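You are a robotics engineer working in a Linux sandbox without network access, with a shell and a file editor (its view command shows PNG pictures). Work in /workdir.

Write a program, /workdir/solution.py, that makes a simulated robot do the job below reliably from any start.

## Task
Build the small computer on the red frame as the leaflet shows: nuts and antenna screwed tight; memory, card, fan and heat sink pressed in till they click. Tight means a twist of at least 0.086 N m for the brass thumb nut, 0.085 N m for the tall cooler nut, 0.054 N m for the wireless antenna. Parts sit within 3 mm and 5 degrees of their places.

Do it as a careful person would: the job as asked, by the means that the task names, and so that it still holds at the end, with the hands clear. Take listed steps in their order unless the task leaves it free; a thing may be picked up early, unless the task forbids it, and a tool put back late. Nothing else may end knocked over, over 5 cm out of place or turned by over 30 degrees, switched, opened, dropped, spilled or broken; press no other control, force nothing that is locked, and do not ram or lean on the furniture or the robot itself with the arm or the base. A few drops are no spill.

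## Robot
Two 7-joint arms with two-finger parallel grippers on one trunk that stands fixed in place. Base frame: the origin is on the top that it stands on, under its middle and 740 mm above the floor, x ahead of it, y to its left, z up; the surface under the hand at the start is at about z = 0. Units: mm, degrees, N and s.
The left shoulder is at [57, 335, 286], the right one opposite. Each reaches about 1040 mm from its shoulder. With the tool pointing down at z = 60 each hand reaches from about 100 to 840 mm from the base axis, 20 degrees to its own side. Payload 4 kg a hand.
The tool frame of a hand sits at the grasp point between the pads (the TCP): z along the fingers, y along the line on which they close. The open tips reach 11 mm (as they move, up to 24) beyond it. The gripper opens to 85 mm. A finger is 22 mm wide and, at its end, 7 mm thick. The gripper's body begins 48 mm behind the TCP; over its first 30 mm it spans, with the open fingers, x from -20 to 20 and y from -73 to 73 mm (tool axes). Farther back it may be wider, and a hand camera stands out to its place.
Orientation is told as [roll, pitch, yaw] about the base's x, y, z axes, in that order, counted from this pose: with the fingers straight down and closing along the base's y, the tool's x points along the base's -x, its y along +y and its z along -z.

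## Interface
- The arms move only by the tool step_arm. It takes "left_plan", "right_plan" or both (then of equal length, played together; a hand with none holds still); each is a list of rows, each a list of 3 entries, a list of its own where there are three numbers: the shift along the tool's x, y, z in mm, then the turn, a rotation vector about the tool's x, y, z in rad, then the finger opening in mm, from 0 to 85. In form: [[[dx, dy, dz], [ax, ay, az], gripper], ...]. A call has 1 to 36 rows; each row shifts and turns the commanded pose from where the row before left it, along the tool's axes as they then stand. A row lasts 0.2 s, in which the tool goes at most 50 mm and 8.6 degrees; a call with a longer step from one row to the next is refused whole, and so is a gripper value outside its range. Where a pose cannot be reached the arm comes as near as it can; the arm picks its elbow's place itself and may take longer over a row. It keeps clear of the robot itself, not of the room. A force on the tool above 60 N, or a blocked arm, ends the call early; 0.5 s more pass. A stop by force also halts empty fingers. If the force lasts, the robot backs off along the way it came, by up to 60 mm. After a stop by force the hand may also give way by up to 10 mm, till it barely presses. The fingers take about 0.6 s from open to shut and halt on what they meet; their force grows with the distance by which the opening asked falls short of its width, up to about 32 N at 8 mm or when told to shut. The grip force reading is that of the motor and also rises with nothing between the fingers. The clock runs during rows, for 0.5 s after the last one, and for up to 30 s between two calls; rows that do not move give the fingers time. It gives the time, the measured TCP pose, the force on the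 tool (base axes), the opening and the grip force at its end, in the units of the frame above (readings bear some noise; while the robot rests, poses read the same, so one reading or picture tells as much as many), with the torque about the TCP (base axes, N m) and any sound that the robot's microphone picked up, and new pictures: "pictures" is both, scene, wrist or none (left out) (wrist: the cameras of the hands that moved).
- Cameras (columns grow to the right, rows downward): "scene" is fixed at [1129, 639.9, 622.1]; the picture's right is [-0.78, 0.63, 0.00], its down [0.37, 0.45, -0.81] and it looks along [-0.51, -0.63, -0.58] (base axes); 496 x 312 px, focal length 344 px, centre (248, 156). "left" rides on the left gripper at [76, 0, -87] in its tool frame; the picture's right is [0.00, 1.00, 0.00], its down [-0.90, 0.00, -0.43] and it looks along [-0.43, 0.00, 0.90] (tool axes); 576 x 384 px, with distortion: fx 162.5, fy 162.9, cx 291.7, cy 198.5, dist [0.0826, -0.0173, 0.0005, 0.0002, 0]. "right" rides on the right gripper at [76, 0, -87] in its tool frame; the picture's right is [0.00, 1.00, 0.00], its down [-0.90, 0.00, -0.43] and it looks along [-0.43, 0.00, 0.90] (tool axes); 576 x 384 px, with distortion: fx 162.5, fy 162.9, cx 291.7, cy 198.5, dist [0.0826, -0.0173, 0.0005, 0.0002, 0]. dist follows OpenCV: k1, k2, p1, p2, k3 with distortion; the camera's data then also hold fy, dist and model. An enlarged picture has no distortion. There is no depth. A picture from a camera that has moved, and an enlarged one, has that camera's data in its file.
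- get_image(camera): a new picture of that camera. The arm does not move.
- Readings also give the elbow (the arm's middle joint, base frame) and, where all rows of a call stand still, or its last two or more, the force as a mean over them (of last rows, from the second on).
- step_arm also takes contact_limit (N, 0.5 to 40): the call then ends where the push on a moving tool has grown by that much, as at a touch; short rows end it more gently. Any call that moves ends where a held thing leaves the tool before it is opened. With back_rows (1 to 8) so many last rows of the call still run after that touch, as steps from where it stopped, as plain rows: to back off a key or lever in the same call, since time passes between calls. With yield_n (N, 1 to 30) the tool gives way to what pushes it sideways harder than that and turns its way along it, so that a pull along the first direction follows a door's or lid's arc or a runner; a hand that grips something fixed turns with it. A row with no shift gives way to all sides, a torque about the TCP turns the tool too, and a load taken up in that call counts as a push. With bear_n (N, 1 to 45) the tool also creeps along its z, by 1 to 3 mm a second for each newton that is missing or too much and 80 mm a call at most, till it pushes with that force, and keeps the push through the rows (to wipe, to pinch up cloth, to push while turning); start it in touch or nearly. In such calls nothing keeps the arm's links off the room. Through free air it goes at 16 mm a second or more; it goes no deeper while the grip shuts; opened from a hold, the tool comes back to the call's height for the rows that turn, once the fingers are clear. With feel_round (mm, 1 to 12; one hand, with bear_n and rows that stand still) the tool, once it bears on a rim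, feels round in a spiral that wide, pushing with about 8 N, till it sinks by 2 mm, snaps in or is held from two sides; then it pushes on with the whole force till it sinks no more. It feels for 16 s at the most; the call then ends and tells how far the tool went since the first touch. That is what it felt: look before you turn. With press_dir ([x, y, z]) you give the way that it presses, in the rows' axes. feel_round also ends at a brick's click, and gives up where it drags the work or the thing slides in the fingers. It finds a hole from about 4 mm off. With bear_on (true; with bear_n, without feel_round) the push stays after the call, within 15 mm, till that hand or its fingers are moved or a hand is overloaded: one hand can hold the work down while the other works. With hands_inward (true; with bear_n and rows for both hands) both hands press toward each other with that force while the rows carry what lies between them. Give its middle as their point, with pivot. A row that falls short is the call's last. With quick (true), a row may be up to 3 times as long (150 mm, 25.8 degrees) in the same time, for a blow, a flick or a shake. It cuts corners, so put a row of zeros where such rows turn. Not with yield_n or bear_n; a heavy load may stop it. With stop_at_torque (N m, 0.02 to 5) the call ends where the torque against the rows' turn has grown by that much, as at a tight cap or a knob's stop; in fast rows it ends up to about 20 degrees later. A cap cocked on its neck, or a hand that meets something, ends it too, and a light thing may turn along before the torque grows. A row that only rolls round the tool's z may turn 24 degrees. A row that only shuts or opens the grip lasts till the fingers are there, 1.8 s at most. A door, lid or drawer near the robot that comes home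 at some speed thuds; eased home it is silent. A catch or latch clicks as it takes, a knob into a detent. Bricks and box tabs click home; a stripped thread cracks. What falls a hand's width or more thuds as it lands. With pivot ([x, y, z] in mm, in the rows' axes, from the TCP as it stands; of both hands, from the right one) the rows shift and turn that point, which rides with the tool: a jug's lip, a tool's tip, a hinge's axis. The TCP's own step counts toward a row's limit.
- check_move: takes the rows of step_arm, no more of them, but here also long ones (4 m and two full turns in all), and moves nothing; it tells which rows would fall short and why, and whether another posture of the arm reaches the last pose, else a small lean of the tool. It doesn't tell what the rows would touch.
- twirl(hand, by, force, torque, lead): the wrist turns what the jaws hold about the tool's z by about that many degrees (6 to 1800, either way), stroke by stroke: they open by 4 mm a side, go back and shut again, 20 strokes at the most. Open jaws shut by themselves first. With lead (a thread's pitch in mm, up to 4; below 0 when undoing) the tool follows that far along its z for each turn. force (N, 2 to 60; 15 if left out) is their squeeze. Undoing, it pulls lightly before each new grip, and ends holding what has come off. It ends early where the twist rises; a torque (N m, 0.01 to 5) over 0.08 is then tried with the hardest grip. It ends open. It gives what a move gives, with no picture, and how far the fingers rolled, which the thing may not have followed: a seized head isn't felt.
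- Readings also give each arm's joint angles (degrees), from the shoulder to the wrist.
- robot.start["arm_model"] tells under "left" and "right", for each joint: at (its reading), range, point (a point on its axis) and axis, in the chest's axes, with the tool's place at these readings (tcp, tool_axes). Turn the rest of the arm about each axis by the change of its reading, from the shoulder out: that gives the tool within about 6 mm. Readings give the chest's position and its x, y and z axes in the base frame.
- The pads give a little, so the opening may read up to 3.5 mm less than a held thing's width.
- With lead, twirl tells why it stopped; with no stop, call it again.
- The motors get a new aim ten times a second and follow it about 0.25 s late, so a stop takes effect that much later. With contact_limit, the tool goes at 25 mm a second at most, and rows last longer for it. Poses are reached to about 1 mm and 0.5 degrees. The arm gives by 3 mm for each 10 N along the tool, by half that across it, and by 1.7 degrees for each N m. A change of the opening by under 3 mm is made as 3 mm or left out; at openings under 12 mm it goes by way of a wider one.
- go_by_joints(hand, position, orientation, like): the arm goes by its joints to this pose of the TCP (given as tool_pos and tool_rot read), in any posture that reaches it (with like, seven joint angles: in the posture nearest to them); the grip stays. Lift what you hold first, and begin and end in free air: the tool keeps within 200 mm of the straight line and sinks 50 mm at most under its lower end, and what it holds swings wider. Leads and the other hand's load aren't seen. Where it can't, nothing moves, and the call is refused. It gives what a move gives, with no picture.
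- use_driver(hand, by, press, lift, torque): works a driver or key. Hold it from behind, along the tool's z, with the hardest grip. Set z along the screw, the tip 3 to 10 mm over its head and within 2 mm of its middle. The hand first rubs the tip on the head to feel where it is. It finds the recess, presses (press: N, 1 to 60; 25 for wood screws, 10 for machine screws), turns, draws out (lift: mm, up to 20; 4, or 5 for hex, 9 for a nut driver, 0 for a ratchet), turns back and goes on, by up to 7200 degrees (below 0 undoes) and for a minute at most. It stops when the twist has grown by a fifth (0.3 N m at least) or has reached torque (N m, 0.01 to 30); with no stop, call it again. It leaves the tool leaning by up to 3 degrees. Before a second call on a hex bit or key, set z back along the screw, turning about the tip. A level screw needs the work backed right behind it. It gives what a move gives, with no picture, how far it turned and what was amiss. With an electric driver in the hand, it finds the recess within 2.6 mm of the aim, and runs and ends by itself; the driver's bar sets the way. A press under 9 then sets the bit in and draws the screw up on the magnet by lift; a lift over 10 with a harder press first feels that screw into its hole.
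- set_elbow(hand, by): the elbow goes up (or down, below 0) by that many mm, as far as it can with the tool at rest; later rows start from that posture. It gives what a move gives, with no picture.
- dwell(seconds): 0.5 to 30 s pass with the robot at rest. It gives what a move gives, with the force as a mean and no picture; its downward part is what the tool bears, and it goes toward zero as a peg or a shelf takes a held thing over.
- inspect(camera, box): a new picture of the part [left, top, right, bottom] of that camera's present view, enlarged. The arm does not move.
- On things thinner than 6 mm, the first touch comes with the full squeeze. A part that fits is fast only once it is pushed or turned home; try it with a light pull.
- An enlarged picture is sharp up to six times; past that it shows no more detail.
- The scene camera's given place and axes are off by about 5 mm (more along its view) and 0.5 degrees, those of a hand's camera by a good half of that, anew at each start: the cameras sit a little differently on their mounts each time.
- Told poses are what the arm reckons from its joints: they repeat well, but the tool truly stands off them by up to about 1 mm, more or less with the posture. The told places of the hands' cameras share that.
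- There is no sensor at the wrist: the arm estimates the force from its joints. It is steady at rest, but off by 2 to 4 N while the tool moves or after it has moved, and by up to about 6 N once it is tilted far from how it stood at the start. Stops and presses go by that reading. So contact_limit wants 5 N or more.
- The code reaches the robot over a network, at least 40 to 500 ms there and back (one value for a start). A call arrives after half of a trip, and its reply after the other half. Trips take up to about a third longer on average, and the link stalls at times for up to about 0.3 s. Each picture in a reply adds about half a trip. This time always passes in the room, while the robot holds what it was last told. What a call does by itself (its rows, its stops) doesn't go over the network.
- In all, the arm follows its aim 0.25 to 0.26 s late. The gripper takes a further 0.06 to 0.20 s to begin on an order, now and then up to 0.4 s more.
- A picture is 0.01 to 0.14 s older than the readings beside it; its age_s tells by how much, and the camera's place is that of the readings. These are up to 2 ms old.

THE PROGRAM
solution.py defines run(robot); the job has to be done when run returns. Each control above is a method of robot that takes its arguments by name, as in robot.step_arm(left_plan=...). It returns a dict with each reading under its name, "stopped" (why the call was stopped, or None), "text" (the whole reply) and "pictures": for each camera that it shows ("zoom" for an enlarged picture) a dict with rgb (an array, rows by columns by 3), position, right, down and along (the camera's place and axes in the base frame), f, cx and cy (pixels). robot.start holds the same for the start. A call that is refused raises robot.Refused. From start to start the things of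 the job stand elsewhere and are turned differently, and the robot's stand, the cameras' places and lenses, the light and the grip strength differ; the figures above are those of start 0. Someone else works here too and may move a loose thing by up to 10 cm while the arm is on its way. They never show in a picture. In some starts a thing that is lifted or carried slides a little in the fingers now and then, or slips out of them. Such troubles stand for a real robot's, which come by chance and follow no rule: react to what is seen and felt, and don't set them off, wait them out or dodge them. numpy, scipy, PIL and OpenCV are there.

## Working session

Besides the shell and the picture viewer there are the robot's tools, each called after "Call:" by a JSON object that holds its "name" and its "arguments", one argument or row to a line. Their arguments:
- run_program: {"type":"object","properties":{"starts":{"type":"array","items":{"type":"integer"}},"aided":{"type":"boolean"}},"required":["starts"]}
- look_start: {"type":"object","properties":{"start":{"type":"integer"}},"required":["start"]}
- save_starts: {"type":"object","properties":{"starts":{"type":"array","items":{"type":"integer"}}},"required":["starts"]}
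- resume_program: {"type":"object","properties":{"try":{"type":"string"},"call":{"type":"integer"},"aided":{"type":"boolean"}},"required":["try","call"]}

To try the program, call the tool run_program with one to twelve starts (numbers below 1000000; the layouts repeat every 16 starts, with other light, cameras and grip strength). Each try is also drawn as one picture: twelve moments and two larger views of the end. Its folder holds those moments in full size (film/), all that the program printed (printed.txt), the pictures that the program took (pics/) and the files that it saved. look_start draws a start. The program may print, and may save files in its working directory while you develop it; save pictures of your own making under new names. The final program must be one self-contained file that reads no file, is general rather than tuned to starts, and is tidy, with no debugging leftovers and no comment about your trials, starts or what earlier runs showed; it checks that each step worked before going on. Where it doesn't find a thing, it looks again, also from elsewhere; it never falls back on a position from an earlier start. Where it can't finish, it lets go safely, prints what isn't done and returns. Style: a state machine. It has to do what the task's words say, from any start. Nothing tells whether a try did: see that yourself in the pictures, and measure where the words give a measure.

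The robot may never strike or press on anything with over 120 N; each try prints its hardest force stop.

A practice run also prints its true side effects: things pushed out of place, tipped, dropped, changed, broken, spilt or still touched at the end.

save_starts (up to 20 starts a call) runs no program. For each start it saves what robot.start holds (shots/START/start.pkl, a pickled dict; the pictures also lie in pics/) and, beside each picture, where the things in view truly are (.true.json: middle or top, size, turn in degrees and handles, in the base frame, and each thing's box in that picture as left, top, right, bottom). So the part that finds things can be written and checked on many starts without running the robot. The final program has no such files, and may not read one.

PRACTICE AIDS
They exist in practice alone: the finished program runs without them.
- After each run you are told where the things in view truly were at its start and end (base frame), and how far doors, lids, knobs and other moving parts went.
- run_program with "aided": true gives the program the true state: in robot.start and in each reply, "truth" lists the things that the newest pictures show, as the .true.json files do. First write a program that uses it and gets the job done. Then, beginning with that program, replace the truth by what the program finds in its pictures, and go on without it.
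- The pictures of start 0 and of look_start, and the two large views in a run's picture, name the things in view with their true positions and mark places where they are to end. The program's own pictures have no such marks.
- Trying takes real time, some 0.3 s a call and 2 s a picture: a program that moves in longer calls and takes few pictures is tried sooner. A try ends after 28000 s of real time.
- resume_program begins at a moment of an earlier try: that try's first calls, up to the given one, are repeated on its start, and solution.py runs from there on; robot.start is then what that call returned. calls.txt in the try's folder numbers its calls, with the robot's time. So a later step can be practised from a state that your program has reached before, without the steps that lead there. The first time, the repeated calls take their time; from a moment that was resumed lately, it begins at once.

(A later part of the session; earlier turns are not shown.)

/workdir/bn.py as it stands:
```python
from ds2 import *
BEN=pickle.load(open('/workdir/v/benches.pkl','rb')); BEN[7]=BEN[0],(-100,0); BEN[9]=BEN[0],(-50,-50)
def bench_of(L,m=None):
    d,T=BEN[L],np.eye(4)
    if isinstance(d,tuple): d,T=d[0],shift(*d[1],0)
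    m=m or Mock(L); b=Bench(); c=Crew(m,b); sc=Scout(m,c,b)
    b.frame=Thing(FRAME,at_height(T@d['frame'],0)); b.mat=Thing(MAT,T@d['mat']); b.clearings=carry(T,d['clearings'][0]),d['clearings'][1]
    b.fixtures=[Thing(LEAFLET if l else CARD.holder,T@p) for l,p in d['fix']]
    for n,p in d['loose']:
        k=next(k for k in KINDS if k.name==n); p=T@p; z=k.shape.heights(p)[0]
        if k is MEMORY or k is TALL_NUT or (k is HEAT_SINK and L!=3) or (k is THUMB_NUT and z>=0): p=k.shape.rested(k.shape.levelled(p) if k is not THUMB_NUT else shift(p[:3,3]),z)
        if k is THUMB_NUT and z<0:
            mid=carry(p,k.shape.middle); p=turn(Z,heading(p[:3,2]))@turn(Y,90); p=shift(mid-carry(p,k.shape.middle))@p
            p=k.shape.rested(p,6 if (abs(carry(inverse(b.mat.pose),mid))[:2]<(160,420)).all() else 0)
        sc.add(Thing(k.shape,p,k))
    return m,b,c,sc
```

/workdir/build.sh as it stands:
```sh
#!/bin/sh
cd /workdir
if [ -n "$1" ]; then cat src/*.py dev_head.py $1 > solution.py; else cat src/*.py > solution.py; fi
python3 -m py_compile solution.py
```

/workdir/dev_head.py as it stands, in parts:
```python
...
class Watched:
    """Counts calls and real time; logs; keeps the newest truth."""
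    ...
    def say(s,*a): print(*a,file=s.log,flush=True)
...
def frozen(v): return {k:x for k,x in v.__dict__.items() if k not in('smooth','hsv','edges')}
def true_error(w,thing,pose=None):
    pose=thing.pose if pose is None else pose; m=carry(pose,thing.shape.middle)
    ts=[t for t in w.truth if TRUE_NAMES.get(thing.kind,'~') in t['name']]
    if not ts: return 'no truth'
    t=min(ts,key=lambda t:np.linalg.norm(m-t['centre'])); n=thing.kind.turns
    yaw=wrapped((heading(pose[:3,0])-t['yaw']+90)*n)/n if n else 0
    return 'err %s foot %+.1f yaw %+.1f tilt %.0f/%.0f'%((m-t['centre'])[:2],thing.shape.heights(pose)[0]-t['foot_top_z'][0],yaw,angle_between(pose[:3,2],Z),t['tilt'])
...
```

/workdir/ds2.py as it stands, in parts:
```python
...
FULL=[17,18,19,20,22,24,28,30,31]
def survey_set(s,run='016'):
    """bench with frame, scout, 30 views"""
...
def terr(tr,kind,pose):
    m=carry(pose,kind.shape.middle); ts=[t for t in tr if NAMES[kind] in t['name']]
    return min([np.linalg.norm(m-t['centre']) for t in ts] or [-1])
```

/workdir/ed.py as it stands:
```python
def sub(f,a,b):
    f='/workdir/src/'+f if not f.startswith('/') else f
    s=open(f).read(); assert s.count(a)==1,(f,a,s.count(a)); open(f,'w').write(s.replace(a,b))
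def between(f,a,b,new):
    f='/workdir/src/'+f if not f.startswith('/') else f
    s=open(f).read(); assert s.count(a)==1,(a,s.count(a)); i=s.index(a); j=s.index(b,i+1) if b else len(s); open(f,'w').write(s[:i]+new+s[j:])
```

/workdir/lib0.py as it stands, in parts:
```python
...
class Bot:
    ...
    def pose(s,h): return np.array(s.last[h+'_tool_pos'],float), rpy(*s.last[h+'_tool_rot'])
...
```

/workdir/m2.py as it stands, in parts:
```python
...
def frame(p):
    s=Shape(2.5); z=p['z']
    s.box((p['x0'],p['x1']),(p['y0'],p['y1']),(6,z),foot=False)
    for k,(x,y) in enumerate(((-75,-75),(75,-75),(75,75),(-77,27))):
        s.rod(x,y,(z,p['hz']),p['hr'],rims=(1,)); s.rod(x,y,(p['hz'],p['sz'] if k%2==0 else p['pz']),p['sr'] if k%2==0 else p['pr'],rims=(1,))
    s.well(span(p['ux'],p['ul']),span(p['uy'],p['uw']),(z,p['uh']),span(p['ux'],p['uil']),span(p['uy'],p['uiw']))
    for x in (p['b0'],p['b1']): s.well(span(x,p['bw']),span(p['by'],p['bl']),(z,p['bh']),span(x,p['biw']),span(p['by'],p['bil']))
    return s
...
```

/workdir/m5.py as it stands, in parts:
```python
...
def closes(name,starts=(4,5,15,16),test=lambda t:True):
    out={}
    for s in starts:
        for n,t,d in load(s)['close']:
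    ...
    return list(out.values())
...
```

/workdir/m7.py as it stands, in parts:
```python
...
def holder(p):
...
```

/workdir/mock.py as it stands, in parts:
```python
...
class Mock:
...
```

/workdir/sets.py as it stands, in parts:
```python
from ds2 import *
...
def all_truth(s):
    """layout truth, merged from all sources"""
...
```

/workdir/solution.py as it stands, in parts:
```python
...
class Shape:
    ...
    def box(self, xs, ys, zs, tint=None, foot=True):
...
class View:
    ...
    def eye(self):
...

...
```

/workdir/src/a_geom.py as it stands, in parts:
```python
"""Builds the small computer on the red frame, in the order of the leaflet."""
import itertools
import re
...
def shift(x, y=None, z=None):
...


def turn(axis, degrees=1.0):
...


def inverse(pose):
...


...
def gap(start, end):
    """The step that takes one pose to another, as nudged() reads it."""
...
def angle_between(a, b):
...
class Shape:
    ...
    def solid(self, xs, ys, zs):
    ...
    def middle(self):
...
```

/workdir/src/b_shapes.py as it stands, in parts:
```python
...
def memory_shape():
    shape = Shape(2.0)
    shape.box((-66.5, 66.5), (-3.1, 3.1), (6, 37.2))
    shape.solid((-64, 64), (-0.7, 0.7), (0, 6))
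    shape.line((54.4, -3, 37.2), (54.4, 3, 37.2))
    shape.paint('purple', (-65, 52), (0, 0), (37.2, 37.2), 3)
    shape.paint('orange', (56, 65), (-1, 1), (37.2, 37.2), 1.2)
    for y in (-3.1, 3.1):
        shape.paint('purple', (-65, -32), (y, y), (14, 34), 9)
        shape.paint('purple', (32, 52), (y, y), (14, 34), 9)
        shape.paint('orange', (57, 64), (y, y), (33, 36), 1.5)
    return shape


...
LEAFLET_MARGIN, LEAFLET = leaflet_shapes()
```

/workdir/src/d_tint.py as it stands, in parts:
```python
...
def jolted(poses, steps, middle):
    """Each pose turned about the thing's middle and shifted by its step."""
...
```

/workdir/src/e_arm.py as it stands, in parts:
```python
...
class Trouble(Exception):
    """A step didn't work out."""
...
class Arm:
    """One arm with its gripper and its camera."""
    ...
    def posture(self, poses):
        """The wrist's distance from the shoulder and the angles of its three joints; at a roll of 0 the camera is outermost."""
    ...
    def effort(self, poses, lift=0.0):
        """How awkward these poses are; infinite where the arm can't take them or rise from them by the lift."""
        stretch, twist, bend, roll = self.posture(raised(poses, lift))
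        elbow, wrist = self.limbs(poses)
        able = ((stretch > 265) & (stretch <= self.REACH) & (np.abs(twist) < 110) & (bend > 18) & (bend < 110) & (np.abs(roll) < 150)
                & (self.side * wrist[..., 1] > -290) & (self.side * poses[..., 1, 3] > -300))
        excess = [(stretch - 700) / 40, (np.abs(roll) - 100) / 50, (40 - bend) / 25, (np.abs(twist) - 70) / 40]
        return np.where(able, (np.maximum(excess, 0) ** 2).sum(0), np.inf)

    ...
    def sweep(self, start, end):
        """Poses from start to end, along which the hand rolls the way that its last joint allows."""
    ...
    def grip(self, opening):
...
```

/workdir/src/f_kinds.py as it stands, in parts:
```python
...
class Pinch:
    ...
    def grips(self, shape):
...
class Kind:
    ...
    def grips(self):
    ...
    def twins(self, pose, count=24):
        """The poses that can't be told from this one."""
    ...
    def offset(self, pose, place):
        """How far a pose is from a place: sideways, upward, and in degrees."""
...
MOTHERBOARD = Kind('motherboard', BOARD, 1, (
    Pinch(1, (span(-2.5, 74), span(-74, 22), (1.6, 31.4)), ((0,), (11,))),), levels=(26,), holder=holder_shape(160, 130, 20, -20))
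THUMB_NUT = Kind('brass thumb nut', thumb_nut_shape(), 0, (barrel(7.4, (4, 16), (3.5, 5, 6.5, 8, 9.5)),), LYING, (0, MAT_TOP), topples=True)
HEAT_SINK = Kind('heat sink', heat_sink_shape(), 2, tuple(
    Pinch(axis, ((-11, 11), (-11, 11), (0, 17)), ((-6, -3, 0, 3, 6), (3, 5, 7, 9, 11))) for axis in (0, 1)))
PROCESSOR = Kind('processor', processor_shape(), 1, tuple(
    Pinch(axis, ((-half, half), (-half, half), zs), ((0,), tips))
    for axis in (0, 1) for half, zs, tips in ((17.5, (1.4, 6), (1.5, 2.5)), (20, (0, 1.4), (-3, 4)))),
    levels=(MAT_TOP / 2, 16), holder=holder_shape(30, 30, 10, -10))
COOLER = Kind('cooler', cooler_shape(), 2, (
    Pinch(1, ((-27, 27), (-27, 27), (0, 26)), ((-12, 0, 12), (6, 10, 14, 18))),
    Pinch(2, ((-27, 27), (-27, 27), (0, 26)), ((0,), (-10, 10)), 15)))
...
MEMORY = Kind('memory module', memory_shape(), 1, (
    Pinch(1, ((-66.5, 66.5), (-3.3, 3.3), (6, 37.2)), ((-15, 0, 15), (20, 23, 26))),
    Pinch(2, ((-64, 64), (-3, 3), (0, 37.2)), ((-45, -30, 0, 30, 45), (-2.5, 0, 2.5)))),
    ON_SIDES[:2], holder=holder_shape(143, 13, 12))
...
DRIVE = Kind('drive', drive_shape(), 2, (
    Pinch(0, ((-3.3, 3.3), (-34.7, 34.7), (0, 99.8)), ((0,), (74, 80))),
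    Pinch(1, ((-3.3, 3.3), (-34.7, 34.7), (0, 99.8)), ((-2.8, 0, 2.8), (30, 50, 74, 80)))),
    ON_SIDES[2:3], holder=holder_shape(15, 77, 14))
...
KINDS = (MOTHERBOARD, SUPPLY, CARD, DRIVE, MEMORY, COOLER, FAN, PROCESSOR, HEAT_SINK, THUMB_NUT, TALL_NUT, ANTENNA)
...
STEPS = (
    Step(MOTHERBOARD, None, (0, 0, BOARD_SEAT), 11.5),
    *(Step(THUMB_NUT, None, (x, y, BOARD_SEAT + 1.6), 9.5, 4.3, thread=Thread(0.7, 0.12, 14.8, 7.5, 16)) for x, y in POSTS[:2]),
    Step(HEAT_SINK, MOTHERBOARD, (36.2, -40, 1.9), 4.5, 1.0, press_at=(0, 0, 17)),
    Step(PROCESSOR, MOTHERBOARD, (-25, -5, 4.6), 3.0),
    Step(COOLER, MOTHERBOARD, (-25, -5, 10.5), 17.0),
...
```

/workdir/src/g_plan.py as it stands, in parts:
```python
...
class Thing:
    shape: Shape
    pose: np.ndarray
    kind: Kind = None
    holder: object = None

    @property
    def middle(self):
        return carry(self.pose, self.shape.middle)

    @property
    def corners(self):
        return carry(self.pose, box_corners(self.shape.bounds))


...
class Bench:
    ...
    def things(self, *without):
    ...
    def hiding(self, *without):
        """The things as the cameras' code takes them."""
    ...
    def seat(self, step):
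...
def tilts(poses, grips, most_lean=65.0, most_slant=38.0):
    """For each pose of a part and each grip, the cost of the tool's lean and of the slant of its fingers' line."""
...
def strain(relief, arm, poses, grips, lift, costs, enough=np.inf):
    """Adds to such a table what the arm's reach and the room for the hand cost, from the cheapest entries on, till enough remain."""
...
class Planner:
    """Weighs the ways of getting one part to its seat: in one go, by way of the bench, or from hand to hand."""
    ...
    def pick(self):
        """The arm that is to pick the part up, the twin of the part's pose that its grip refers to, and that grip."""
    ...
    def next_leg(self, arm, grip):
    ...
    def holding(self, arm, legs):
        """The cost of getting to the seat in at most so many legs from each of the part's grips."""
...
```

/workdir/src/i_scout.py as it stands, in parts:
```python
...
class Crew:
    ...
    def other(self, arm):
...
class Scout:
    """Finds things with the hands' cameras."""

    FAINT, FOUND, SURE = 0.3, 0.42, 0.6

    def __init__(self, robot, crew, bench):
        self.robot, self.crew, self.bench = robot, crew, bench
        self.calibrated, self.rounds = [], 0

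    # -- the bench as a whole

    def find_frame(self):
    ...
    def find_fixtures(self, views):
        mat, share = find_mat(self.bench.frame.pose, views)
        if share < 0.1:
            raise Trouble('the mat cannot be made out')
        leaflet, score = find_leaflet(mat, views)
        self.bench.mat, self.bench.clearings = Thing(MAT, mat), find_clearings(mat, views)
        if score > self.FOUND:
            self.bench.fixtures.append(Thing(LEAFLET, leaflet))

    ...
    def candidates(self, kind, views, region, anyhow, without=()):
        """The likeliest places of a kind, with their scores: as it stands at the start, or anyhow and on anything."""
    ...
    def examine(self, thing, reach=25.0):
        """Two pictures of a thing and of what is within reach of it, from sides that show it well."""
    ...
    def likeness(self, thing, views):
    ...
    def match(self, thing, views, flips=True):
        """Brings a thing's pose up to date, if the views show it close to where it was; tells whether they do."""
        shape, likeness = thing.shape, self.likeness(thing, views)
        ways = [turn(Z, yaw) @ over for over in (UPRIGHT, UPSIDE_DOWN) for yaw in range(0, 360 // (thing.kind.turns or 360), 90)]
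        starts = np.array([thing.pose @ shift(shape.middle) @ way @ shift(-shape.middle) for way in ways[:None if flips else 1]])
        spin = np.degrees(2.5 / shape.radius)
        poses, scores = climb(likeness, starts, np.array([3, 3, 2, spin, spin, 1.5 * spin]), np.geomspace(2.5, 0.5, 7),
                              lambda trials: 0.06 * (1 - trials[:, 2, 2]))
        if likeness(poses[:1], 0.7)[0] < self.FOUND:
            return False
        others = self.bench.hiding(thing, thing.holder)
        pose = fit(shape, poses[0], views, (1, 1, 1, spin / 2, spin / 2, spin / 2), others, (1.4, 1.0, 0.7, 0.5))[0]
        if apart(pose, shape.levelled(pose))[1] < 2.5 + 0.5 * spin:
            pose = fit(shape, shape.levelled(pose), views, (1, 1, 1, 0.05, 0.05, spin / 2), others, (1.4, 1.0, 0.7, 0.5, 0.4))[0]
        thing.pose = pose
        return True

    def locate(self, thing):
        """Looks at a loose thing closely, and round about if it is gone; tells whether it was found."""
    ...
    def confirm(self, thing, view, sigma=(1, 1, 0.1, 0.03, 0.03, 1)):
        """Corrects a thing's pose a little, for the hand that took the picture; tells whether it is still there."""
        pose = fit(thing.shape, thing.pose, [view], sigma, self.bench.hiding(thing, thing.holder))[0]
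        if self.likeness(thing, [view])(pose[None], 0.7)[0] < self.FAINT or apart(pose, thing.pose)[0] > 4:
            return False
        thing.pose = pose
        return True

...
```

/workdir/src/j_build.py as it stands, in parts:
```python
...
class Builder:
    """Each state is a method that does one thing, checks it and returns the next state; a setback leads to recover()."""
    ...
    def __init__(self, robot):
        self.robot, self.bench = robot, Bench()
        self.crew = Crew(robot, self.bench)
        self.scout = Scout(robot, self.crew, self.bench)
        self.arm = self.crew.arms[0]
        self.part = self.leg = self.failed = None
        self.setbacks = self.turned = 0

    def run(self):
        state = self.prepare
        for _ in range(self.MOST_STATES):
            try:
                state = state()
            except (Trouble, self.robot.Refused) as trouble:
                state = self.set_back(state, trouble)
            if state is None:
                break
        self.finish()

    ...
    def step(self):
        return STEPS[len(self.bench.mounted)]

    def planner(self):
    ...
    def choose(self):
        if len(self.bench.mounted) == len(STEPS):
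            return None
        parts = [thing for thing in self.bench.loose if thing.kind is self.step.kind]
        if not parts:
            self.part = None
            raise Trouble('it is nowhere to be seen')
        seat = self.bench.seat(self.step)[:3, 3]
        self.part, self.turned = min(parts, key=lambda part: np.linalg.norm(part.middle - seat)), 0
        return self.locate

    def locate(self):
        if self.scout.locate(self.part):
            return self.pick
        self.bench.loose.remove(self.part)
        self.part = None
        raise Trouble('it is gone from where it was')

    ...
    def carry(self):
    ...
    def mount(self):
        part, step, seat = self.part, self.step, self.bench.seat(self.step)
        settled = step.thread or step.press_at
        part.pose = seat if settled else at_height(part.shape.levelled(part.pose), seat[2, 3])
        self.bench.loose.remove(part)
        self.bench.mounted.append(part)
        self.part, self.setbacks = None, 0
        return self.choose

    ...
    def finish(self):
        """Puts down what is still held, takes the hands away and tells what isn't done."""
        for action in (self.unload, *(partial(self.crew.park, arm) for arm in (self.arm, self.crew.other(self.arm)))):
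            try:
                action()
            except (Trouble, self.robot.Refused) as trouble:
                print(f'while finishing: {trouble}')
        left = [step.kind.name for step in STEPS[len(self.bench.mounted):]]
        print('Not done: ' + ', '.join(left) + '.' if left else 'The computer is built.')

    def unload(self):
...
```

```bash
cd /workdir && cat m5.py | head -30; cat > t17.py <<'EOF'
from bn import *
from sets import all_truth
for L in range(16):
    m,b,c,sc=bench_of(L)
    print(L,[(t['centre'],t['yaw'],t['tilt']) for t in all_truth(L) if 'thumb' in t['name']],[(t.middle.round(),t.pose[:3,2].round(1)) for t in b.loose if t.kind is THUMB_NUT], 'mat x',(b.mat.pose[0,3]+np.array([-160,160])).round())
EOF
OMP_NUM_THREADS=1 python3 t17.py; tail -3 v/t15.txt
```

```text
from ds import *
import os
def calib_all():
    res=pickle.load(open('calres2.pkl','rb')) if os.path.exists('calres2.pkl') else {}
    for s in SETS:
        for n in('left','right'):
            if (s,n) not in res:
                C=load(s); res[s,n]=calibrate(None,C['frame'],[revive(d) for d in C[n]['cal']],[revive(C[n]['pads'])])[:2]; pickle.dump(res,open('calres2.pkl','wb'))
    return res
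CAL=calib_all()
def closes(name,starts=(4,5,15,16),test=lambda t:True):
    out={}
    for s in starts:
        for n,t,d in load(s)['close']:
            if name in t['name'] and test(t): out.setdefault((s,tuple(t['centre'])),(t,[]))[1].append(revive(d,CAL[s,n][0]))
    return list(out.values())
def groups(name,sh,**k):
    G_=[]
    for t,vs in closes(name,test=lambda t:t['tilt']<2,**k):
        T=shift(*t['centre'][:2],t['foot_top_z'][0])@turn(Z,t['yaw']-90)
        G_.append((fit(sh,T,vs,(2,2,.3,.1,.1,1),reaches=(3,2,1.5,1))[0],vs))
    return G_
def show(build,par,Ts,G_,ks=(0,1)):
    return [overlay(v,[(build(par),Ts[k])],1,col=(0,255,0)) for k in ks for v in G_[k][1]]
if __name__=='__main__':
    ims=[]
    def run(name,build,par,free,ks=(0,),**k):
        G_=groups(name,build(par),**k); print(name,len(G_),end=' ')
        par,Ts=joint_measure(build,par,free,G_,[2,2,.5,.1,.1,1]); ims.extend(show(build,par,Ts,G_,ks)); print('   z',[round(T[2,3],1) for T in Ts])
    def nut(p):
0 [([476.0, 220.0, 8.0], 112.0, 0), ([694.0, 355.0, 14.0], 140.0, 0)] [(array([476., 219.,   8.]), array([0., 0., 1.])), (array([694., 355.,  14.]), array([0., 0., 1.]))] mat x [505. 825.]
1 [([468.0, 423.0, 14.0], 142.0, 0), ([404.0, 321.0, 8.0], 119.0, 0)] [(array([467., 424.,  14.]), array([0., 0., 1.])), (array([403., 321.,   8.]), array([0., 0., 1.]))] mat x [455. 775.]
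2 [([442.0, 258.0, 7.0], -94.0, 90), ([516.0, 289.0, 14.0], 91.0, 0)] [(array([516., 289.,  14.]), array([0., 0., 1.])), (array([442., 258.,   7.]), array([-1. ,  0.1,  0. ]))] mat x [454. 774.]
3 [([816.0, 266.0, 14.0], -167.0, 0), ([545.0, 403.0, 14.0], -20.0, 0)] [(array([815., 265.,  14.]), array([0., 0., 1.])), (array([545., 403.,  14.]), array([0., 0., 1.]))] mat x [505. 825.]
4 [([574.0, 320.0, 14.0], 83.0, 0), ([715.0, 129.0, 14.0], 87.0, 0)] [(array([575., 321.,  14.]), array([0., 0., 1.])), (array([716., 130.,  14.]), array([0., 0., 1.]))] mat x [405. 725.]
5 [([677.0, 303.0, 14.0], -85.0, 0), ([839.0, 300.0, 7.0], 91.0, 90)] [(array([677., 303.,  14.]), array([0., 0., 1.])), (array([839., 300.,   7.]), array([ 1., -0.,  0.]))] mat x [504. 824.]
6 [([442.0, 239.0, 7.0], 80.0, 90), ([566.0, 371.0, 7.0], 177.0, 90)] [(array([443., 239.,   7.]), array([-1. ,  0.1,  0. ])), (array([565., 373.,   7.]), array([ 1., -0.,  0.]))] mat x [456. 776.]
7 [([371.0, 384.0, 8.0], -85.0, 0), ([587.0, 358.0, 14.0], -48.0, 0)] [(array([376., 219.,   8.]), array([0., 0., 1.])), (array([594., 355.,  14.]), array([0., 0., 1.]))] mat x [405. 725.]
8 [([629.0, 425.0, 7.0], 179.0, 90), ([513.0, 316.0, 14.0], -72.0, 0)] [(array([627., 425.,   7.]), array([-0.2,  1. ,  0. ])), (array([513., 316.,  14.]), array([0., 0., 1.]))] mat x [506. 826.]
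9 [([671.0, 326.0, 14.0], -175.0, 0), ([600.0, 373.0, 8.0], 27.0, 0)] [(array([426., 169.,   8.]), array([0., 0., 1.])), (array([644., 305.,  14.]), array([0., 0., 1.]))] mat x [455. 775.]
10 [([372.0, 134.0, 8.0], -124.0, 0), ([724.0, 63.0, 14.0], 130.0, 0)] [(array([370., 134.,   7.]), array([ 0.1, -1. ,  0. ])), (array([723.,  63.,  14.]), array([0., 0., 1.]))] mat x [405. 725.]
11 [([482.0, 416.0, 8.0], 113.0, 0), ([547.0, 388.0, 14.0], 140.0, 0)] [(array([485., 416.,   8.]), array([0., 0., 1.])), (array([546., 389.,  14.]), array([0., 0., 1.]))] mat x [505. 825.]
12 [([448.0, 479.0, 8.0], -174.0, 0), ([375.0, 426.0, 14.0], 112.0, 0)] [(array([374., 427.,  14.]), array([0., 0., 1.])), (array([440., 485.,   8.]), array([0., 0., 1.]))] mat x [354. 674.]
13 [([487.0, 316.0, 7.0], -95.0, 90), ([626.0, 424.0, 7.0], 177.0, 90)] [(array([488., 318.,   7.]), array([-1. ,  0.1,  0. ])), (array([626., 426.,   7.]), array([0.3, 1. , 0. ]))] mat x [505. 825.]
14 [([687.0, 303.0, 14.0], -140.0, 0), ([480.0, 396.0, 8.0], -116.0, 0)] [(array([481., 396.,   8.]), array([0., 0., 1.])), (array([688., 304.,  14.]), array([0., 0., 1.]))] mat x [506. 826.]
15 [([420.0, 421.0, 7.0], 180.0, 90), ([597.0, 427.0, 8.0], 122.0, 0)] [(array([597., 428.,   7.]), array([ 0.8, -0.6,  0. ])), (array([420., 421.,   7.]), array([0.9, 0.3, 0. ]))] mat x [405. 725.]
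11 16s 152MB moth:R0/w22>s0 nut:L5/w15>s5 (4s) nut:L10/w15>s10 sink:R0/w22>s0 proc:L5/w35>r5@621,294 L5/w35>s5 cool:R0/w54>s0 nut:L10/w14>s10 nut:L0/w14>s0 (3s) fan:R3/w50>s5 modu:L5/w7>s5 modu:L0/w7>s0 ante:L10/w12>s10 (3s) card:L11/w64>pass>s30 driv:L10/w69>s10 driv:L5/w69>s5 supp:L0/w54>s0
12 24s 152MB moth:R0/w22>s0 nut:L10/w15>s10 (5s) nut:L5/w15>s5 (4s) sink:L0/w22>s0 proc:L0/w35>s0 cool:R9/w54>s5 nut:L5/w14>s5 (4s) nut:L0/w14>s0 (4s) fan:R0/w50>s0 modu:L0/w7>s0 modu:L0/w7>s0 ante:L5/w12>s5 (4s) card:L17/w64>pass>s15 driv:L0/w7>s0 driv:L0/w7>s0 supp:L0/w54>s0
13 20s 158MB moth:R0/w22>s0 nut:L0/w15>r0@416,318 L45/w15>s45 (8s) nut:L40/w15>s50 sink:R0/w22>r0@562,-221 R0/w22>s0 proc:L5/w35>r5@620,247 L5/w35>s5 cool:R0/w54>s0 nut:L10/w14>s10 nut:L0/w14>s0 (4s) fan:R0/w50>s0 modu:L5/w7>s5 modu:L0/w7>s0 ante:L10/w12>s10 card:R15/w16>s15 driv:L10/w69>s10 driv:L5/w69>s5 supp:L0/w54>s0
```

```bash
cd /workdir && (OMP_NUM_THREADS=1 python3 t16.py 2 3 4 > v/a1.txt 2>&1 &); OMP_NUM_THREADS=1 python3 t16.py 6 11 12 2>&1 | tail -40; cat v/a1.txt
```

```text
  LIMIT right [484.  49. 170.] [433. -17.  11.  83.]
  LIMIT right [486.  42. 170.] [428.  -8.  10.  81.]
  LIMIT right [488.  36. 170.] [423.   4.   9.  76.]
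  LIMIT right [490.  31. 170.] [422.  13.   9.  73.]
  LIMIT right [491.  25. 170.] [421.  22.  10.  71.]
  LIMIT right [493.  20. 170.] [420.  29.  11.  70.]
  LIMIT right [494.  15. 170.] [419.  36.  12.  69.]
The computer is built.
6 t 1098 calls 413 pics 142 cpu 45 rss 143
The computer is built.
11 t 998 calls 371 pics 132 cpu 25 rss 150
The computer is built.
12 t 1080 calls 402 pics 137 cpu 37 rss 152
The computer is built.
2 t 1096 calls 413 pics 142 cpu 47 rss 143
The computer is built.
3 t 1021 calls 373 pics 132 cpu 27 rss 149
The computer is built.
4 t 1078 calls 402 pics 137 cpu 34 rss 152
```

```bash
cd /workdir && cat > t17.py <<'EOF'
from bn import *
def upto(L,n):
    m,b,c,sc=bench_of(L)
    for step in STEPS[:n]:
        part=next(t for t in b.loose if t.kind is step.kind); b.loose.remove(part); part.pose=b.seat(step); b.mounted.append(part)
    return b,c,next(t for t in b.loose if t.kind is STEPS[n].kind),STEPS[n]
b,c,part,step=upto(8,2); P=Planner(b,c,part,step); arm=c.arms[0]; print(part.middle,[(t.kind and t.kind.name,t.middle.round(),angle_between(t.pose[:3,2],Z).round()) for t in b.things() if np.linalg.norm((t.middle-part.middle)[:2])<120])
tw=part.kind.twins(part.pose); T=strain(P.relief,arm,tw,P.grips,16,tilts(tw,P.grips)); print(np.isfinite(T).sum(),T.min(),np.isfinite(P.holding(arm,1)).sum())
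for L in (2,3,4,6,11,12,14,15):
    b,c,part,step=upto(L,12); P=Planner(b,c,part,step); arm,part.pose,g=P.pick(); leg=P.next_leg(arm,g)
    if leg.end!='pass': print(L,leg.end); continue
    o=c.other(arm); A,B=leg.pose@g.poses[0],leg.pose@leg.grip.poses[0]
    print(L,arm.name,'grip',g.poses[0][:3,3].round(),g.poses[0][:3,2],'giver',A[:3,2],np.round(arm.posture(A)),'taker',leg.grip.poses[0][:3,3].round(),B[:3,2],np.round(o.posture(B)),'min bend',[round(min(h.posture(np.array(h.sweep(h.rest_pose,G)))[2])) for h,G in((arm,A),(o,B@shift(0,0,-90)))])
EOF
OMP_NUM_THREADS=1 python3 t17.py
```

```text
[513. 316.  14.] [(None, array([539., 199.,  13.]), np.float64(0.0)), (None, array([535., 311.,  15.]), np.float64(0.0)), ('drive', array([539., 199.,  56.]), np.float64(0.0)), ('drive', array([535., 311.,  58.]), np.float64(0.0)), ('brass thumb nut', array([513., 316.,  14.]), np.float64(0.0)), ('antenna', array([593., 377.,  35.]), np.float64(0.0))]
0 inf 1012
2 left grip [-18. -37.  32.] [0.97 0.26 0.  ] giver [-0.   -0.73 -0.68] [478. -60.  56.  44.] taker [ 0.  7. 63.] [-0.    0.73 -0.68] [505.  58.  58. -11.] min bend [56, 68]
3 left grip [-22.  30.  32.] [1.   0.09 0.  ] giver [-0.   -0.69 -0.72] [509. -55.  56.  -7.] taker [  0. -25.  66.] [-0.    0.69 -0.72] [483.  55.  56. -18.] min bend [56, 67]
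4 right grip [-18. -35.  32.] [0.98 0.17 0.  ] giver [-0.    0.73 -0.69] [501.  59.  57.  -7.] taker [ 0.  9. 62.] [-0.   -0.73 -0.69] [475. -59.  57.  38.] min bend [57, 68]
6 right grip [-22. -32.  32.] [1. 0. 0.] giver [-0.    0.71 -0.71] [505.  56.  56.   1.] taker [ 0. 11. 61.] [-0.   -0.71 -0.71] [484. -57.  56.  24.] min bend [56, 67]
11 left grip [-19.  32.  32.] [1. 0. 0.] giver [-0.   -0.71 -0.71] [506. -57.  56.  -5.] taker [  0. -13.  60.] [-0.    0.71 -0.71] [485.  57.  56. -24.] min bend [56, 67]
12 left grip [-18.  37.  32.] [ 0.97 -0.26  0.  ] giver [-0.   -0.73 -0.68] [500. -59.  57.  13.] taker [ 0. -7. 63.] [-0.    0.73 -0.68] [476.  60.  56. -43.] min bend [57, 67]
14 left grip [-17.  40.  32.] [ 0.91 -0.42  0.  ] giver [-0.   -0.74 -0.67] [503. -60.  58.  15.] taker [ 0. -7. 63.] [-0.    0.74 -0.67] [476.  61.  57. -54.] min bend [58, 67]
15 right grip [-22. -34.  32.] [1.   0.09 0.  ] giver [-0.    0.72 -0.69] [499.  58.  57.  -1.] taker [ 0. 11. 61.] [-0.   -0.72 -0.69] [484. -58.  56.  31.] min bend [57, 67]
```

```bash
cd /workdir && cat > t17.py <<'EOF'
from bn import *
def upto(L,n):
    m,b,c,sc=bench_of(L)
    for step in STEPS[:n]:
        part=next(t for t in b.loose if t.kind is step.kind); b.loose.remove(part); part.pose=b.seat(step); b.mounted.append(part)
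    return b,c,next(t for t in b.loose if t.kind is STEPS[n].kind),STEPS[n]
b,c,part,step=upto(8,2)
d=[t for t in b.loose if t.kind is DRIVE and t.middle[1]>300][0]; print(d.pose.round(2))
for x in (538,539,540,541):
    d.pose=d.holder.pose=shift(x,305,6)
    P=Planner(b,c,part,step); arm=c.arms[0]
    tw=part.kind.twins(part.pose); T=strain(P.relief,arm,tw,P.grips,16,tilts(tw,P.grips)); print(x,np.isfinite(T).sum(),T.min())
    if np.isfinite(T).any():
        i,j=np.unravel_index(T.argmin(),T.shape); G=tw[i]@P.grips.poses[j]; print(G.round(2)[:3],arm.posture(G))
EOF
OMP_NUM_THREADS=1 python3 t17.py
```

```text
[[ -1.    -0.02  -0.   534.55]
 [  0.02  -1.     0.   310.65]
 [ -0.     0.     1.     7.99]
 [  0.     0.     0.     1.  ]]
538 56 0.7973285968757152
[[  0.98   0.     0.17 504.07]
 [  0.    -1.     0.   316.  ]
 [  0.17   0.    -0.98  40.61]] (np.float64(398.79518892617097), np.float64(1.5022525397154736), np.float64(17.397053875736322), np.float64(-3.9815075905920856))
539 94 0.7864814994037342
[[  0.98   0.     0.17 505.57]
 [  0.    -1.     0.   316.  ]
 [  0.17   0.    -0.98  40.61]] (np.float64(400.2769525517455), np.float64(1.4816731885278487), np.float64(17.577524324050824), np.float64(-3.950813991323864))
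540 124 0.7864814994037342
[[  0.98   0.     0.17 505.57]
 [  0.    -1.     0.   316.  ]
 [  0.17   0.    -0.98  40.61]] (np.float64(400.2769525517455), np.float64(1.4816731885278487), np.float64(17.577524324050824), np.float64(-3.950813991323864))
541 160 0.775721479025704
[[  0.98   0.     0.17 507.07]
 [  0.    -1.     0.   316.  ]
 [  0.17   0.    -0.98  40.61]] (np.float64(401.7588515236028), np.float64(1.4615546870989804), np.float64(17.75800888505511), np.float64(-3.9206571418924128))
```

```bash
cd /workdir && python3 - <<'EOF'
from ed import *
sub('e_arm.py','(bend > 18)','(bend > 12)')
sub('g_plan.py','''    holder: object = None
''','''    holder: object = None
    examined: bool = False
''')
sub('i_scout.py','''        thing.pose = pose
        return True

    def locate''','''        thing.pose, thing.examined = pose, True
        return True

    def check_neighbours(self, part):
        """Looks closely at the tall things beside a part, which the hand has to pass."""
        for thing in self.bench.loose:
            distance = np.linalg.norm((carry(thing.pose, thing.shape.points) - part.middle)[:, :2], axis=1).min()
            if not thing.examined and distance < 75 and thing.corners[:, 2].max() > part.middle[2] + 35:
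                self.match(thing, self.examine(thing))

    def locate''')
sub('j_build.py','''        if self.scout.locate(self.part):
            return self.pick
''','''        if self.scout.locate(self.part):
            self.scout.check_neighbours(self.part)
            return self.pick
''')
EOF
cat > t18.py <<'EOF'
from bn import *
from m5 import closes
rng=np.random.default_rng(1); m=Mock(0)
for kind in KINDS:
    line=kind.name
    for t,vs in closes(NAMES[kind],test=lambda t:t['tilt']<2):
        b=Bench(); sc=Scout(m,None,b); vs=vs[:2]
        T=shift(*t['centre'][:2],t['foot_top_z'][0])@turn(Z,t['yaw']-90)
        th=Thing(kind.shape,jolted(T[None],rng.normal(size=(1,6))*(2,2,1.5,*(np.degrees(1.5/kind.shape.radius),)*3),kind.shape.middle)[0]@shift(kind.shape.middle)@turn(Z,90*rng.integers(4)*(kind in(PROCESSOR,HEAT_SINK))+180*rng.integers(2))@shift(-kind.shape.middle),kind)
        t0=time.process_time(); ok=sc.match(th,vs); L=sc.likeness(th,vs); s=L(th.pose[None],.7)[0]; o=kind.offset(th.pose,T)
        line+=' | %s%.2f %s %.1f %+.1f %.1f° %.1fs'%('' if ok else 'NO ',s,L.terms[0].round(1),*o,time.process_time()-t0)
    print(line,flush=True)
EOF
OMP_NUM_THREADS=1 python3 t18.py
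```

```text
motherboard | 0.79 [0.8 0.8 0.8] 1.1 +0.0 0.4° 1.3s | 0.79 [0.8 0.8 0.8] 1.9 +0.7 0.1° 1.0s | 0.76 [0.7 0.8 0.8] 0.6 +0.2 0.2° 1.1s | 0.77 [0.8 0.8 0.8] 0.3 +0.7 0.3° 1.1s
power supply | 0.86 [0.8 1.  0.8] 1.0 -1.2 0.0° 0.3s | 0.85 [0.9 1.  0.8] 0.9 -1.2 0.1° 0.2s | 0.86 [0.9 1.  0.8] 0.7 +0.3 0.1° 0.2s | 0.86 [0.9 1.  0.8] 0.1 -0.5 0.1° 0.2s
graphics card | 0.79 [0.8 0.7 0.8] 0.1 +1.2 0.4° 0.4s
drive | 0.72 [0.7 0.7 0.8] 1.1 -1.5 0.4° 0.3s | 0.70 [0.7 0.7 0.8] 1.0 -1.1 0.7° 0.3s | 0.72 [0.7 0.6 0.8] 1.3 -1.4 0.4° 0.2s | 0.73 [0.7 0.7 0.8] 1.1 -0.8 0.5° 0.2s | 0.70 [0.7 0.6 0.8] 0.3 +0.1 1.2° 0.2s | 0.70 [0.7 0.6 0.8] 1.0 +0.2 0.9° 0.2s | 0.73 [0.7 0.6 0.8] 0.5 -0.3 0.3° 0.3s | 0.71 [0.7 0.6 0.8] 0.7 +0.5 0.9° 0.3s
memory module | 0.66 [0.8 0.3 0.9] 0.4 -2.1 0.1° 0.4s | 0.76 [0.8 0.6 0.9] 5.2 +0.3 7.4° 0.3s | 0.78 [0.8 0.7 0.9] 4.8 -1.1 8.1° 0.3s | 0.75 [0.8 0.6 0.8] 5.5 +1.6 7.8° 0.3s | 0.77 [0.8 0.7 0.9] 5.3 +1.1 7.5° 0.3s | 0.74 [0.7 0.6 0.9] 5.3 +1.3 7.7° 0.3s | 0.77 [0.8 0.7 0.9] 5.2 +1.7 7.4° 0.3s | 0.60 [0.8 0.4 0.6] 4.7 -0.3 4.6° 0.3s
cooler | 0.83 [0.8 0.9 0.9] 0.7 -0.2 0.4° 0.3s | 0.84 [0.8 0.9 0.8] 1.9 +1.0 0.1° 0.3s | 0.82 [0.8 1.  0.8] 0.3 +0.1 0.1° 0.2s | 0.83 [0.8 0.9 0.8] 0.3 +0.9 0.3° 0.2s
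fan | 0.88 [0.9 0.9 0.9] 1.0 +0.9 0.3° 0.2s | 0.87 [0.8 0.9 1. ] 0.4 +1.7 0.1° 0.2s
processor | 0.87 [0.8 0.8 1. ] 0.9 -0.7 0.0° 0.3s | 0.84 [0.8 0.8 1. ] 0.8 +0.5 0.1° 0.3s | 0.86 [0.8 0.8 1. ] 0.7 +0.3 0.0° 0.3s | 0.85 [0.8 0.8 1. ] 0.3 +0.8 0.1° 0.3s
heat sink | 0.82 [0.8 0.8 0.9] 1.1 +0.4 0.0° 0.3s | 0.82 [0.8 0.9 0.8] 1.9 +2.0 0.1° 0.3s | 0.85 [0.8 1.  0.9] 0.6 -0.7 0.3° 0.3s | 0.85 [0.8 0.9 0.9] 0.5 +1.6 0.2° 0.3s
brass thumb nut | 0.85 [0.8 0.9 0.9] 0.9 -0.8 0.0° 0.3s | 0.85 [0.8 0.9 0.9] 0.8 -1.2 0.0° 0.3s | 0.85 [0.8 1.  0.9] 0.7 +0.6 0.0° 0.2s | 0.85 [0.8 0.9 0.9] 0.2 -0.2 0.0° 0.3s | 0.85 [0.8 0.9 0.9] 0.2 +0.0 0.0° 0.3s | 0.85 [0.8 0.9 0.8] 0.8 +0.8 0.0° 0.3s
tall cooler nut | 0.89 [0.9 1.  0.8] 0.9 -0.9 0.0° 0.3s | 0.89 [0.9 1.  0.8] 1.1 -0.7 0.0° 0.3s | 0.87 [0.9 1.  0.8] 0.8 +0.1 0.0° 0.3s | 0.87 [0.9 1.  0.8] 0.9 +0.2 0.0° 0.3s | 0.87 [0.9 1.  0.8] 0.7 -0.0 0.0° 0.3s | 0.88 [0.9 1.  0.8] 0.4 -0.3 0.0° 0.3s | 0.89 [0.9 1.  0.8] 0.2 +0.0 0.0° 0.3s | 0.88 [0.9 1.  0.8] 0.1 -0.1 0.0° 0.3s
antenna | 0.85 [0.8 1.  0.9] 0.6 -1.9 0.0° 0.3s | 0.83 [0.8 1.  0.8] 1.4 -1.4 0.0° 0.3s | 0.82 [0.7 1.  0.9] 0.6 -0.1 0.0° 0.2s | 0.84 [0.8 1.  0.9] 0.4 +0.4 0.0° 0.2s
```

```bash
cd /workdir && python3 - <<'EOF'
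from ed import *
sub('b_shapes.py',"    shape.box((-66.5, 66.5), (-3.1, 3.1), (6, 37.2))\n    shape.solid((-64, 64), (-0.7, 0.7), (0, 6))\n",
"    shape.box((-66.5, 66.5), (-3.1, 3.1), (13, 37.2), foot=False)\n    shape.solid((-66.5, 66.5), (-3.1, 3.1), (6, 14))\n    shape.solid((-64, 64), (-0.7, 0.7), (0, 6))\n")
sub('i_scout.py',"        others = self.bench.hiding(thing, thing.holder)\n        pose = fit","        others = self.bench.hiding(thing)\n        pose = fit")
sub('i_scout.py',"sigma, self.bench.hiding(thing, thing.holder))[0]","sigma, self.bench.hiding(thing))[0]")
sub('i_scout.py',"        thing.pose, thing.examined = pose, True\n","        if thing.holder and not thing.examined and pose[2, 2] > 0.99:\n            thing.holder.pose = pose\n        thing.pose, thing.examined = pose, True\n")
sub('i_scout.py',"FAINT, FOUND, SURE = 0.3, 0.42, 0.6","FAINT, FOUND, SURE = 0.3, 0.52, 0.6")
sub('i_scout.py',"        if score > self.FOUND:\n            self.bench.fixtures.append(Thing(LEAFLET","        if score > self.FAINT:\n            self.bench.fixtures.append(Thing(LEAFLET")
EOF
sed -i 's/^for kind in KINDS:/for kind in [k for k in KINDS if len(sys.argv)<2 or sys.argv[1] in k.name]:/' t18.py; OMP_NUM_THREADS=1 python3 t18.py mem
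cat > t19.py <<'EOF'
from sets import *
for s in FULL[:5]:
    b,sc,views=survey_set(s); sc.find_fixtures(views[2::3]); vs=[v for k,v in enumerate(views) if k%3<2]; tr=all_truth(s)
    region=np.transpose([b.mat.corners.min(0) - (110, 30, 0), b.mat.corners.max(0) + 30])[:2]
    print(s,[('%.2f %.1f %.0f°'%(c,terr(tr,MEMORY,p),angle_between(p[:3,2],Z))) for p,c in sc.candidates(MEMORY,vs,region,False)])
EOF
OMP_NUM_THREADS=1 python3 t19.py
```

```text
memory module | 0.72 [0.8 0.4 0.9] 0.5 -1.3 0.0° 0.4s | 0.68 [0.8 0.4 0.9] 1.9 +1.3 0.1° 0.3s | 0.77 [0.8 0.6 0.9] 1.9 +2.4 0.1° 0.3s | 0.68 [0.8 0.3 0.9] 0.1 -0.1 0.0° 0.3s | 0.75 [0.8 0.5 0.9] 0.0 -0.4 0.0° 0.3s | 0.67 [0.8 0.3 0.9] 0.3 -0.1 0.1° 0.3s | 0.72 [0.8 0.4 0.9] 0.3 +0.6 0.1° 0.4s | 0.70 [0.8 0.4 0.9] 1.3 +2.8 0.2° 0.3s
17 ['0.76 1.5 2°', '0.69 3.3 6°', '0.56 38.4 4°', '0.55 52.8 4°']
18 ['0.78 1.1 1°', '0.77 1.8 2°', '0.57 38.2 3°', '0.57 54.8 7°']
19 ['0.79 1.6 1°', '0.70 1.6 2°', '0.56 52.3 4°', '0.53 41.8 2°']
20 ['0.79 2.0 2°', '0.77 1.5 0°', '0.57 38.1 2°', '0.55 38.3 6°']
22 ['0.75 2.7 2°', '0.74 2.3 1°', '0.55 54.3 4°', '0.54 41.1 2°']
```

```bash
cd /workdir && python3 - <<'EOF'
from ed import *
sub('j_build.py',"        self.arm = self.crew.arms[0]\n","        self.steps, self.arm = list(STEPS), self.crew.arms[0]\n")
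sub('j_build.py',"        return STEPS[len(self.bench.mounted)]\n","        return self.steps[0]\n")
sub('j_build.py',"        if len(self.bench.mounted) == len(STEPS):\n","        if not self.steps:\n")
sub('j_build.py',"        part, step, seat = self.part, self.step, self.bench.seat(self.step)\n        settled = step.thread or step.press_at\n        part.pose = seat if settled else",
 "        part, step = self.part, self.steps.pop(0)\n        seat = self.bench.seat(step)\n        part.pose = seat if step.thread or step.press_at else")
sub('j_build.py',"STEPS[len(self.bench.mounted):]]","self.steps]")
EOF
cat > y1.py <<'EOF'

START=int(os.getcwd().split('start')[-1]) if 'start' in os.getcwd() else 0
SUBSETS=eval(open('/workdir/subsets.txt').read())
def run(robot):
    w=Watched(robot,1500,SUBSETS['minutes']); B=Builder(w); sc=B.scout; D=open('D.pkl','wb'); pics=[0]; t00=time.time()
    if START in SUBSETS: B.steps=[STEPS[k] for k in SUBSETS[START]]
    B.MOST_SETBACKS=SUBSETS.get('setbacks',7)
    look=Arm.look
    def numbered(a,box): v=look(a,box); v.n=pics[0]; pics[0]+=1; return v
    Arm.look=numbered
    def snap():
        b=B.bench; tag=lambda t:(t.kind.name if t.kind else 'leaflet' if t.shape is LEAFLET else 'holder '+next(k.name for k in KINDS if k.holder is t.shape),t.pose,b.fixtures.index(t.holder) if t.holder else None)
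        return dict(frame=b.frame.pose,mat=b.mat and b.mat.pose,fixtures=[tag(t) for t in b.fixtures],loose=[tag(t) for t in b.loose],mounted=[tag(t) for t in b.mounted])
    bare=lambda vs:[{k:x for k,x in frozen(v).items() if k!='rgb'} for v in vs]
    def record(**k): pickle.dump(dict(k,truth=w.truth,call=w.n),D); D.flush()
    def wrap(name,f): real=getattr(sc,name); setattr(sc,name,lambda *a,**k:f(real,*a,**k))
    def match(real,t,vs,**k):
        s0,p=snap(),t.pose; r=real(t,vs,**k); record(f='match',bench=s0,kind=t.kind.name,pose=p,views=bare(vs),out=t.pose,ok=r,k=k)
        w.say('  MATCH',t.kind.name,r,'pic',vs[0].n,'%.2f'%sc.likeness(t,vs)(t.pose[None],.7)[0],t.middle,true_error(w,t)); return r
    def confirm(real,t,v,*a):
        s0,p=snap(),t.pose; r=real(t,v,*a); record(f='confirm',bench=s0,kind=t.kind.name,pose=p,views=bare([v]),out=t.pose,ok=r)
        w.say('  CONFIRM',r,'pic',v.n,'%.2f'%sc.likeness(t,[v])(t.pose[None],.7)[0],'moved',gap(p,t.pose),true_error(w,t)); return r
    def follow(real,l,v):
        p,s=l.pose,l.shown; r=real(l,v); record(f='follow',kind=l.part.kind.name,pose=p,shown=s,width=l.grip.widths[0],views=bare([v]),out=l.pose)
        w.say('  FOLLOW pic',v.n,'slid %.1f %.1f'%r,'shown-pose',gap(l.pose@shift(l.part.shape.middle),l.shown@shift(l.part.shape.middle)),true_error(w,l.part)); return r
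    def align(real,vs,pt,host=None):
        s0,p=snap(),B.bench.frame.pose; r=real(vs,pt,host); record(f='align',bench=s0,point=pt,views=bare(vs),out=B.bench.frame.pose,ok=r)
        w.say('  ALIGN',r,'pic',vs[0].n,'sup %.2f'%last[0],'by',carry(B.bench.frame.pose@inverse(p),pt)-pt,'frame',gap(np.eye(4),B.bench.frame.pose)[[0,1,2,5]],*[true_error(w,t) for t in B.bench.mounted[:1]]); return r
    def candidates(real,kind,*a,**k):
        r=real(kind,*a,**k); keep,w.truth=w.truth,list(w.seen.values()); w.say('  CAND',kind.name,[('%.2f'%c,carry(p,kind.shape.middle).round().tolist(),true_error(w,Thing(kind.shape,p,kind))[:18]) for p,c in r]); w.truth=keep; return r
    for n,f in dict(match=match,confirm=confirm,follow=follow,align=align,candidates=candidates).items(): wrap(n,f)
    last=[0]; adj=adjust
    def noted(*a): r=adj(*a); last[0]=r[1]; return r
    globals()['adjust']=noted
    def spy(name):
        real=getattr(Builder,name)
        def f(*a):
            w.say('==',name,B.steps and B.step.kind.name,'t%.0f real %.0f'%(w.t,time.time()-t00),*a[1:2]*(name=='set_back'))
            if name=='let_go' and B.steps: w.say('  HEIGHT %.1f'%(B.part.pose[2,3]-B.bench.seat(B.step)[2,3]),'rest',B.step.rest,B.arm.heard)
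            try: r=real(B,*a)
            except (Trouble,w.Refused): raise
            except Exception as e: w.say(traceback.format_exc()); print(traceback.format_exc()[-300:]); raise Trouble('BUG')
            if name=='set_back' and r is None and START in SUBSETS and len(B.steps)>1 and B.step.kind not in(MOTHERBOARD,COOLER):
                B.unload(); B.steps.pop(0); B.setbacks=0; B.part=None; return B.choose
            return r
        f.__name__=name; setattr(B,name,f)
    for n in 'prepare survey choose locate pick carry put_down pass_on seat let_go verify press screw mount set_back recover'.split(): spy(n)
    try: B.run()
    except Watchdog: print('WATCHDOG at',B.steps and B.step.kind.name,len(B.steps),'left')
    except Exception: print(traceback.format_exc()[-400:])
    import resource; print('t %.0f real %.0f cpu %.0f rss %d pics %d'%(w.t,time.time()-t00,time.process_time(),resource.getrusage(0).ru_maxrss/1e3,pics[0]))
EOF
cat > subsets.txt <<'EOF'
{'minutes':21,'setbacks':2,
 32:[0,1,2,3], 35:[0,3,4,5,8], 34:[0,9,10,12,11], 44:[13,14,15,0,12], 45:[0,1,2], 41:[0,4,5,6,7,8], 37:[0,12,11,13,15,9]}
EOF
sed -i 's/^import itertools$/import itertools/' src/a_geom.py; ./build.sh y1.py && OMP_NUM_THREADS=1 python3 t16.py 9 && cat > t20.py <<'EOF'
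import sys,os; sys.path.insert(0,'/workdir'); from mock import Mock
os.chdir('/tmp'); import solution; solution.run(Mock(0))
EOF
OMP_NUM_THREADS=1 timeout 200 python3 t20.py; tail -5 /tmp/log.txt
```

```text
The computer is built.
9 t 965 calls 368 pics 139 cpu 31 rss 142
^^
    return umr_minimum(a, axis, None, out, keepdims, initial, where)
ValueError: zero-size array to reduction operation minimum which has no identity

motherboard, survey: BUG
^^
    return umr_minimum(a, axis, None, out, keepdims, initial, where)
ValueError: zero-size array to reduction operation minimum which has no identity

motherboard, survey: BUG
^^
    return umr_minimum(a, axis, None, out, keepdims, initial, where)
ValueError: zero-size array to reduction operation minimum which has no identity

motherboard, survey: BUG
Not done: motherboard, brass thumb nut, brass thumb nut, heat sink, processor, cooler, tall cooler nut, tall cooler nut, fan, memory module, memory module, antenna, graphics card, drive, drive, power supply.
t 58 real 4 cpu 4 rss 135 pics 15
    return umr_minimum(a, axis, None, out, keepdims, initial, where)
ValueError: zero-size array to reduction operation minimum which has no identity

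== set_back motherboard t51 real 4 BUG
#30 t58 step_ l 30  [400.000000000001, 499.9999999999985, 329.99999999999983] [0.0, 0.0, -154.26340987784027] F [0, 0, 0] w 85.0 J7 -3.126388037344441e-13 
```

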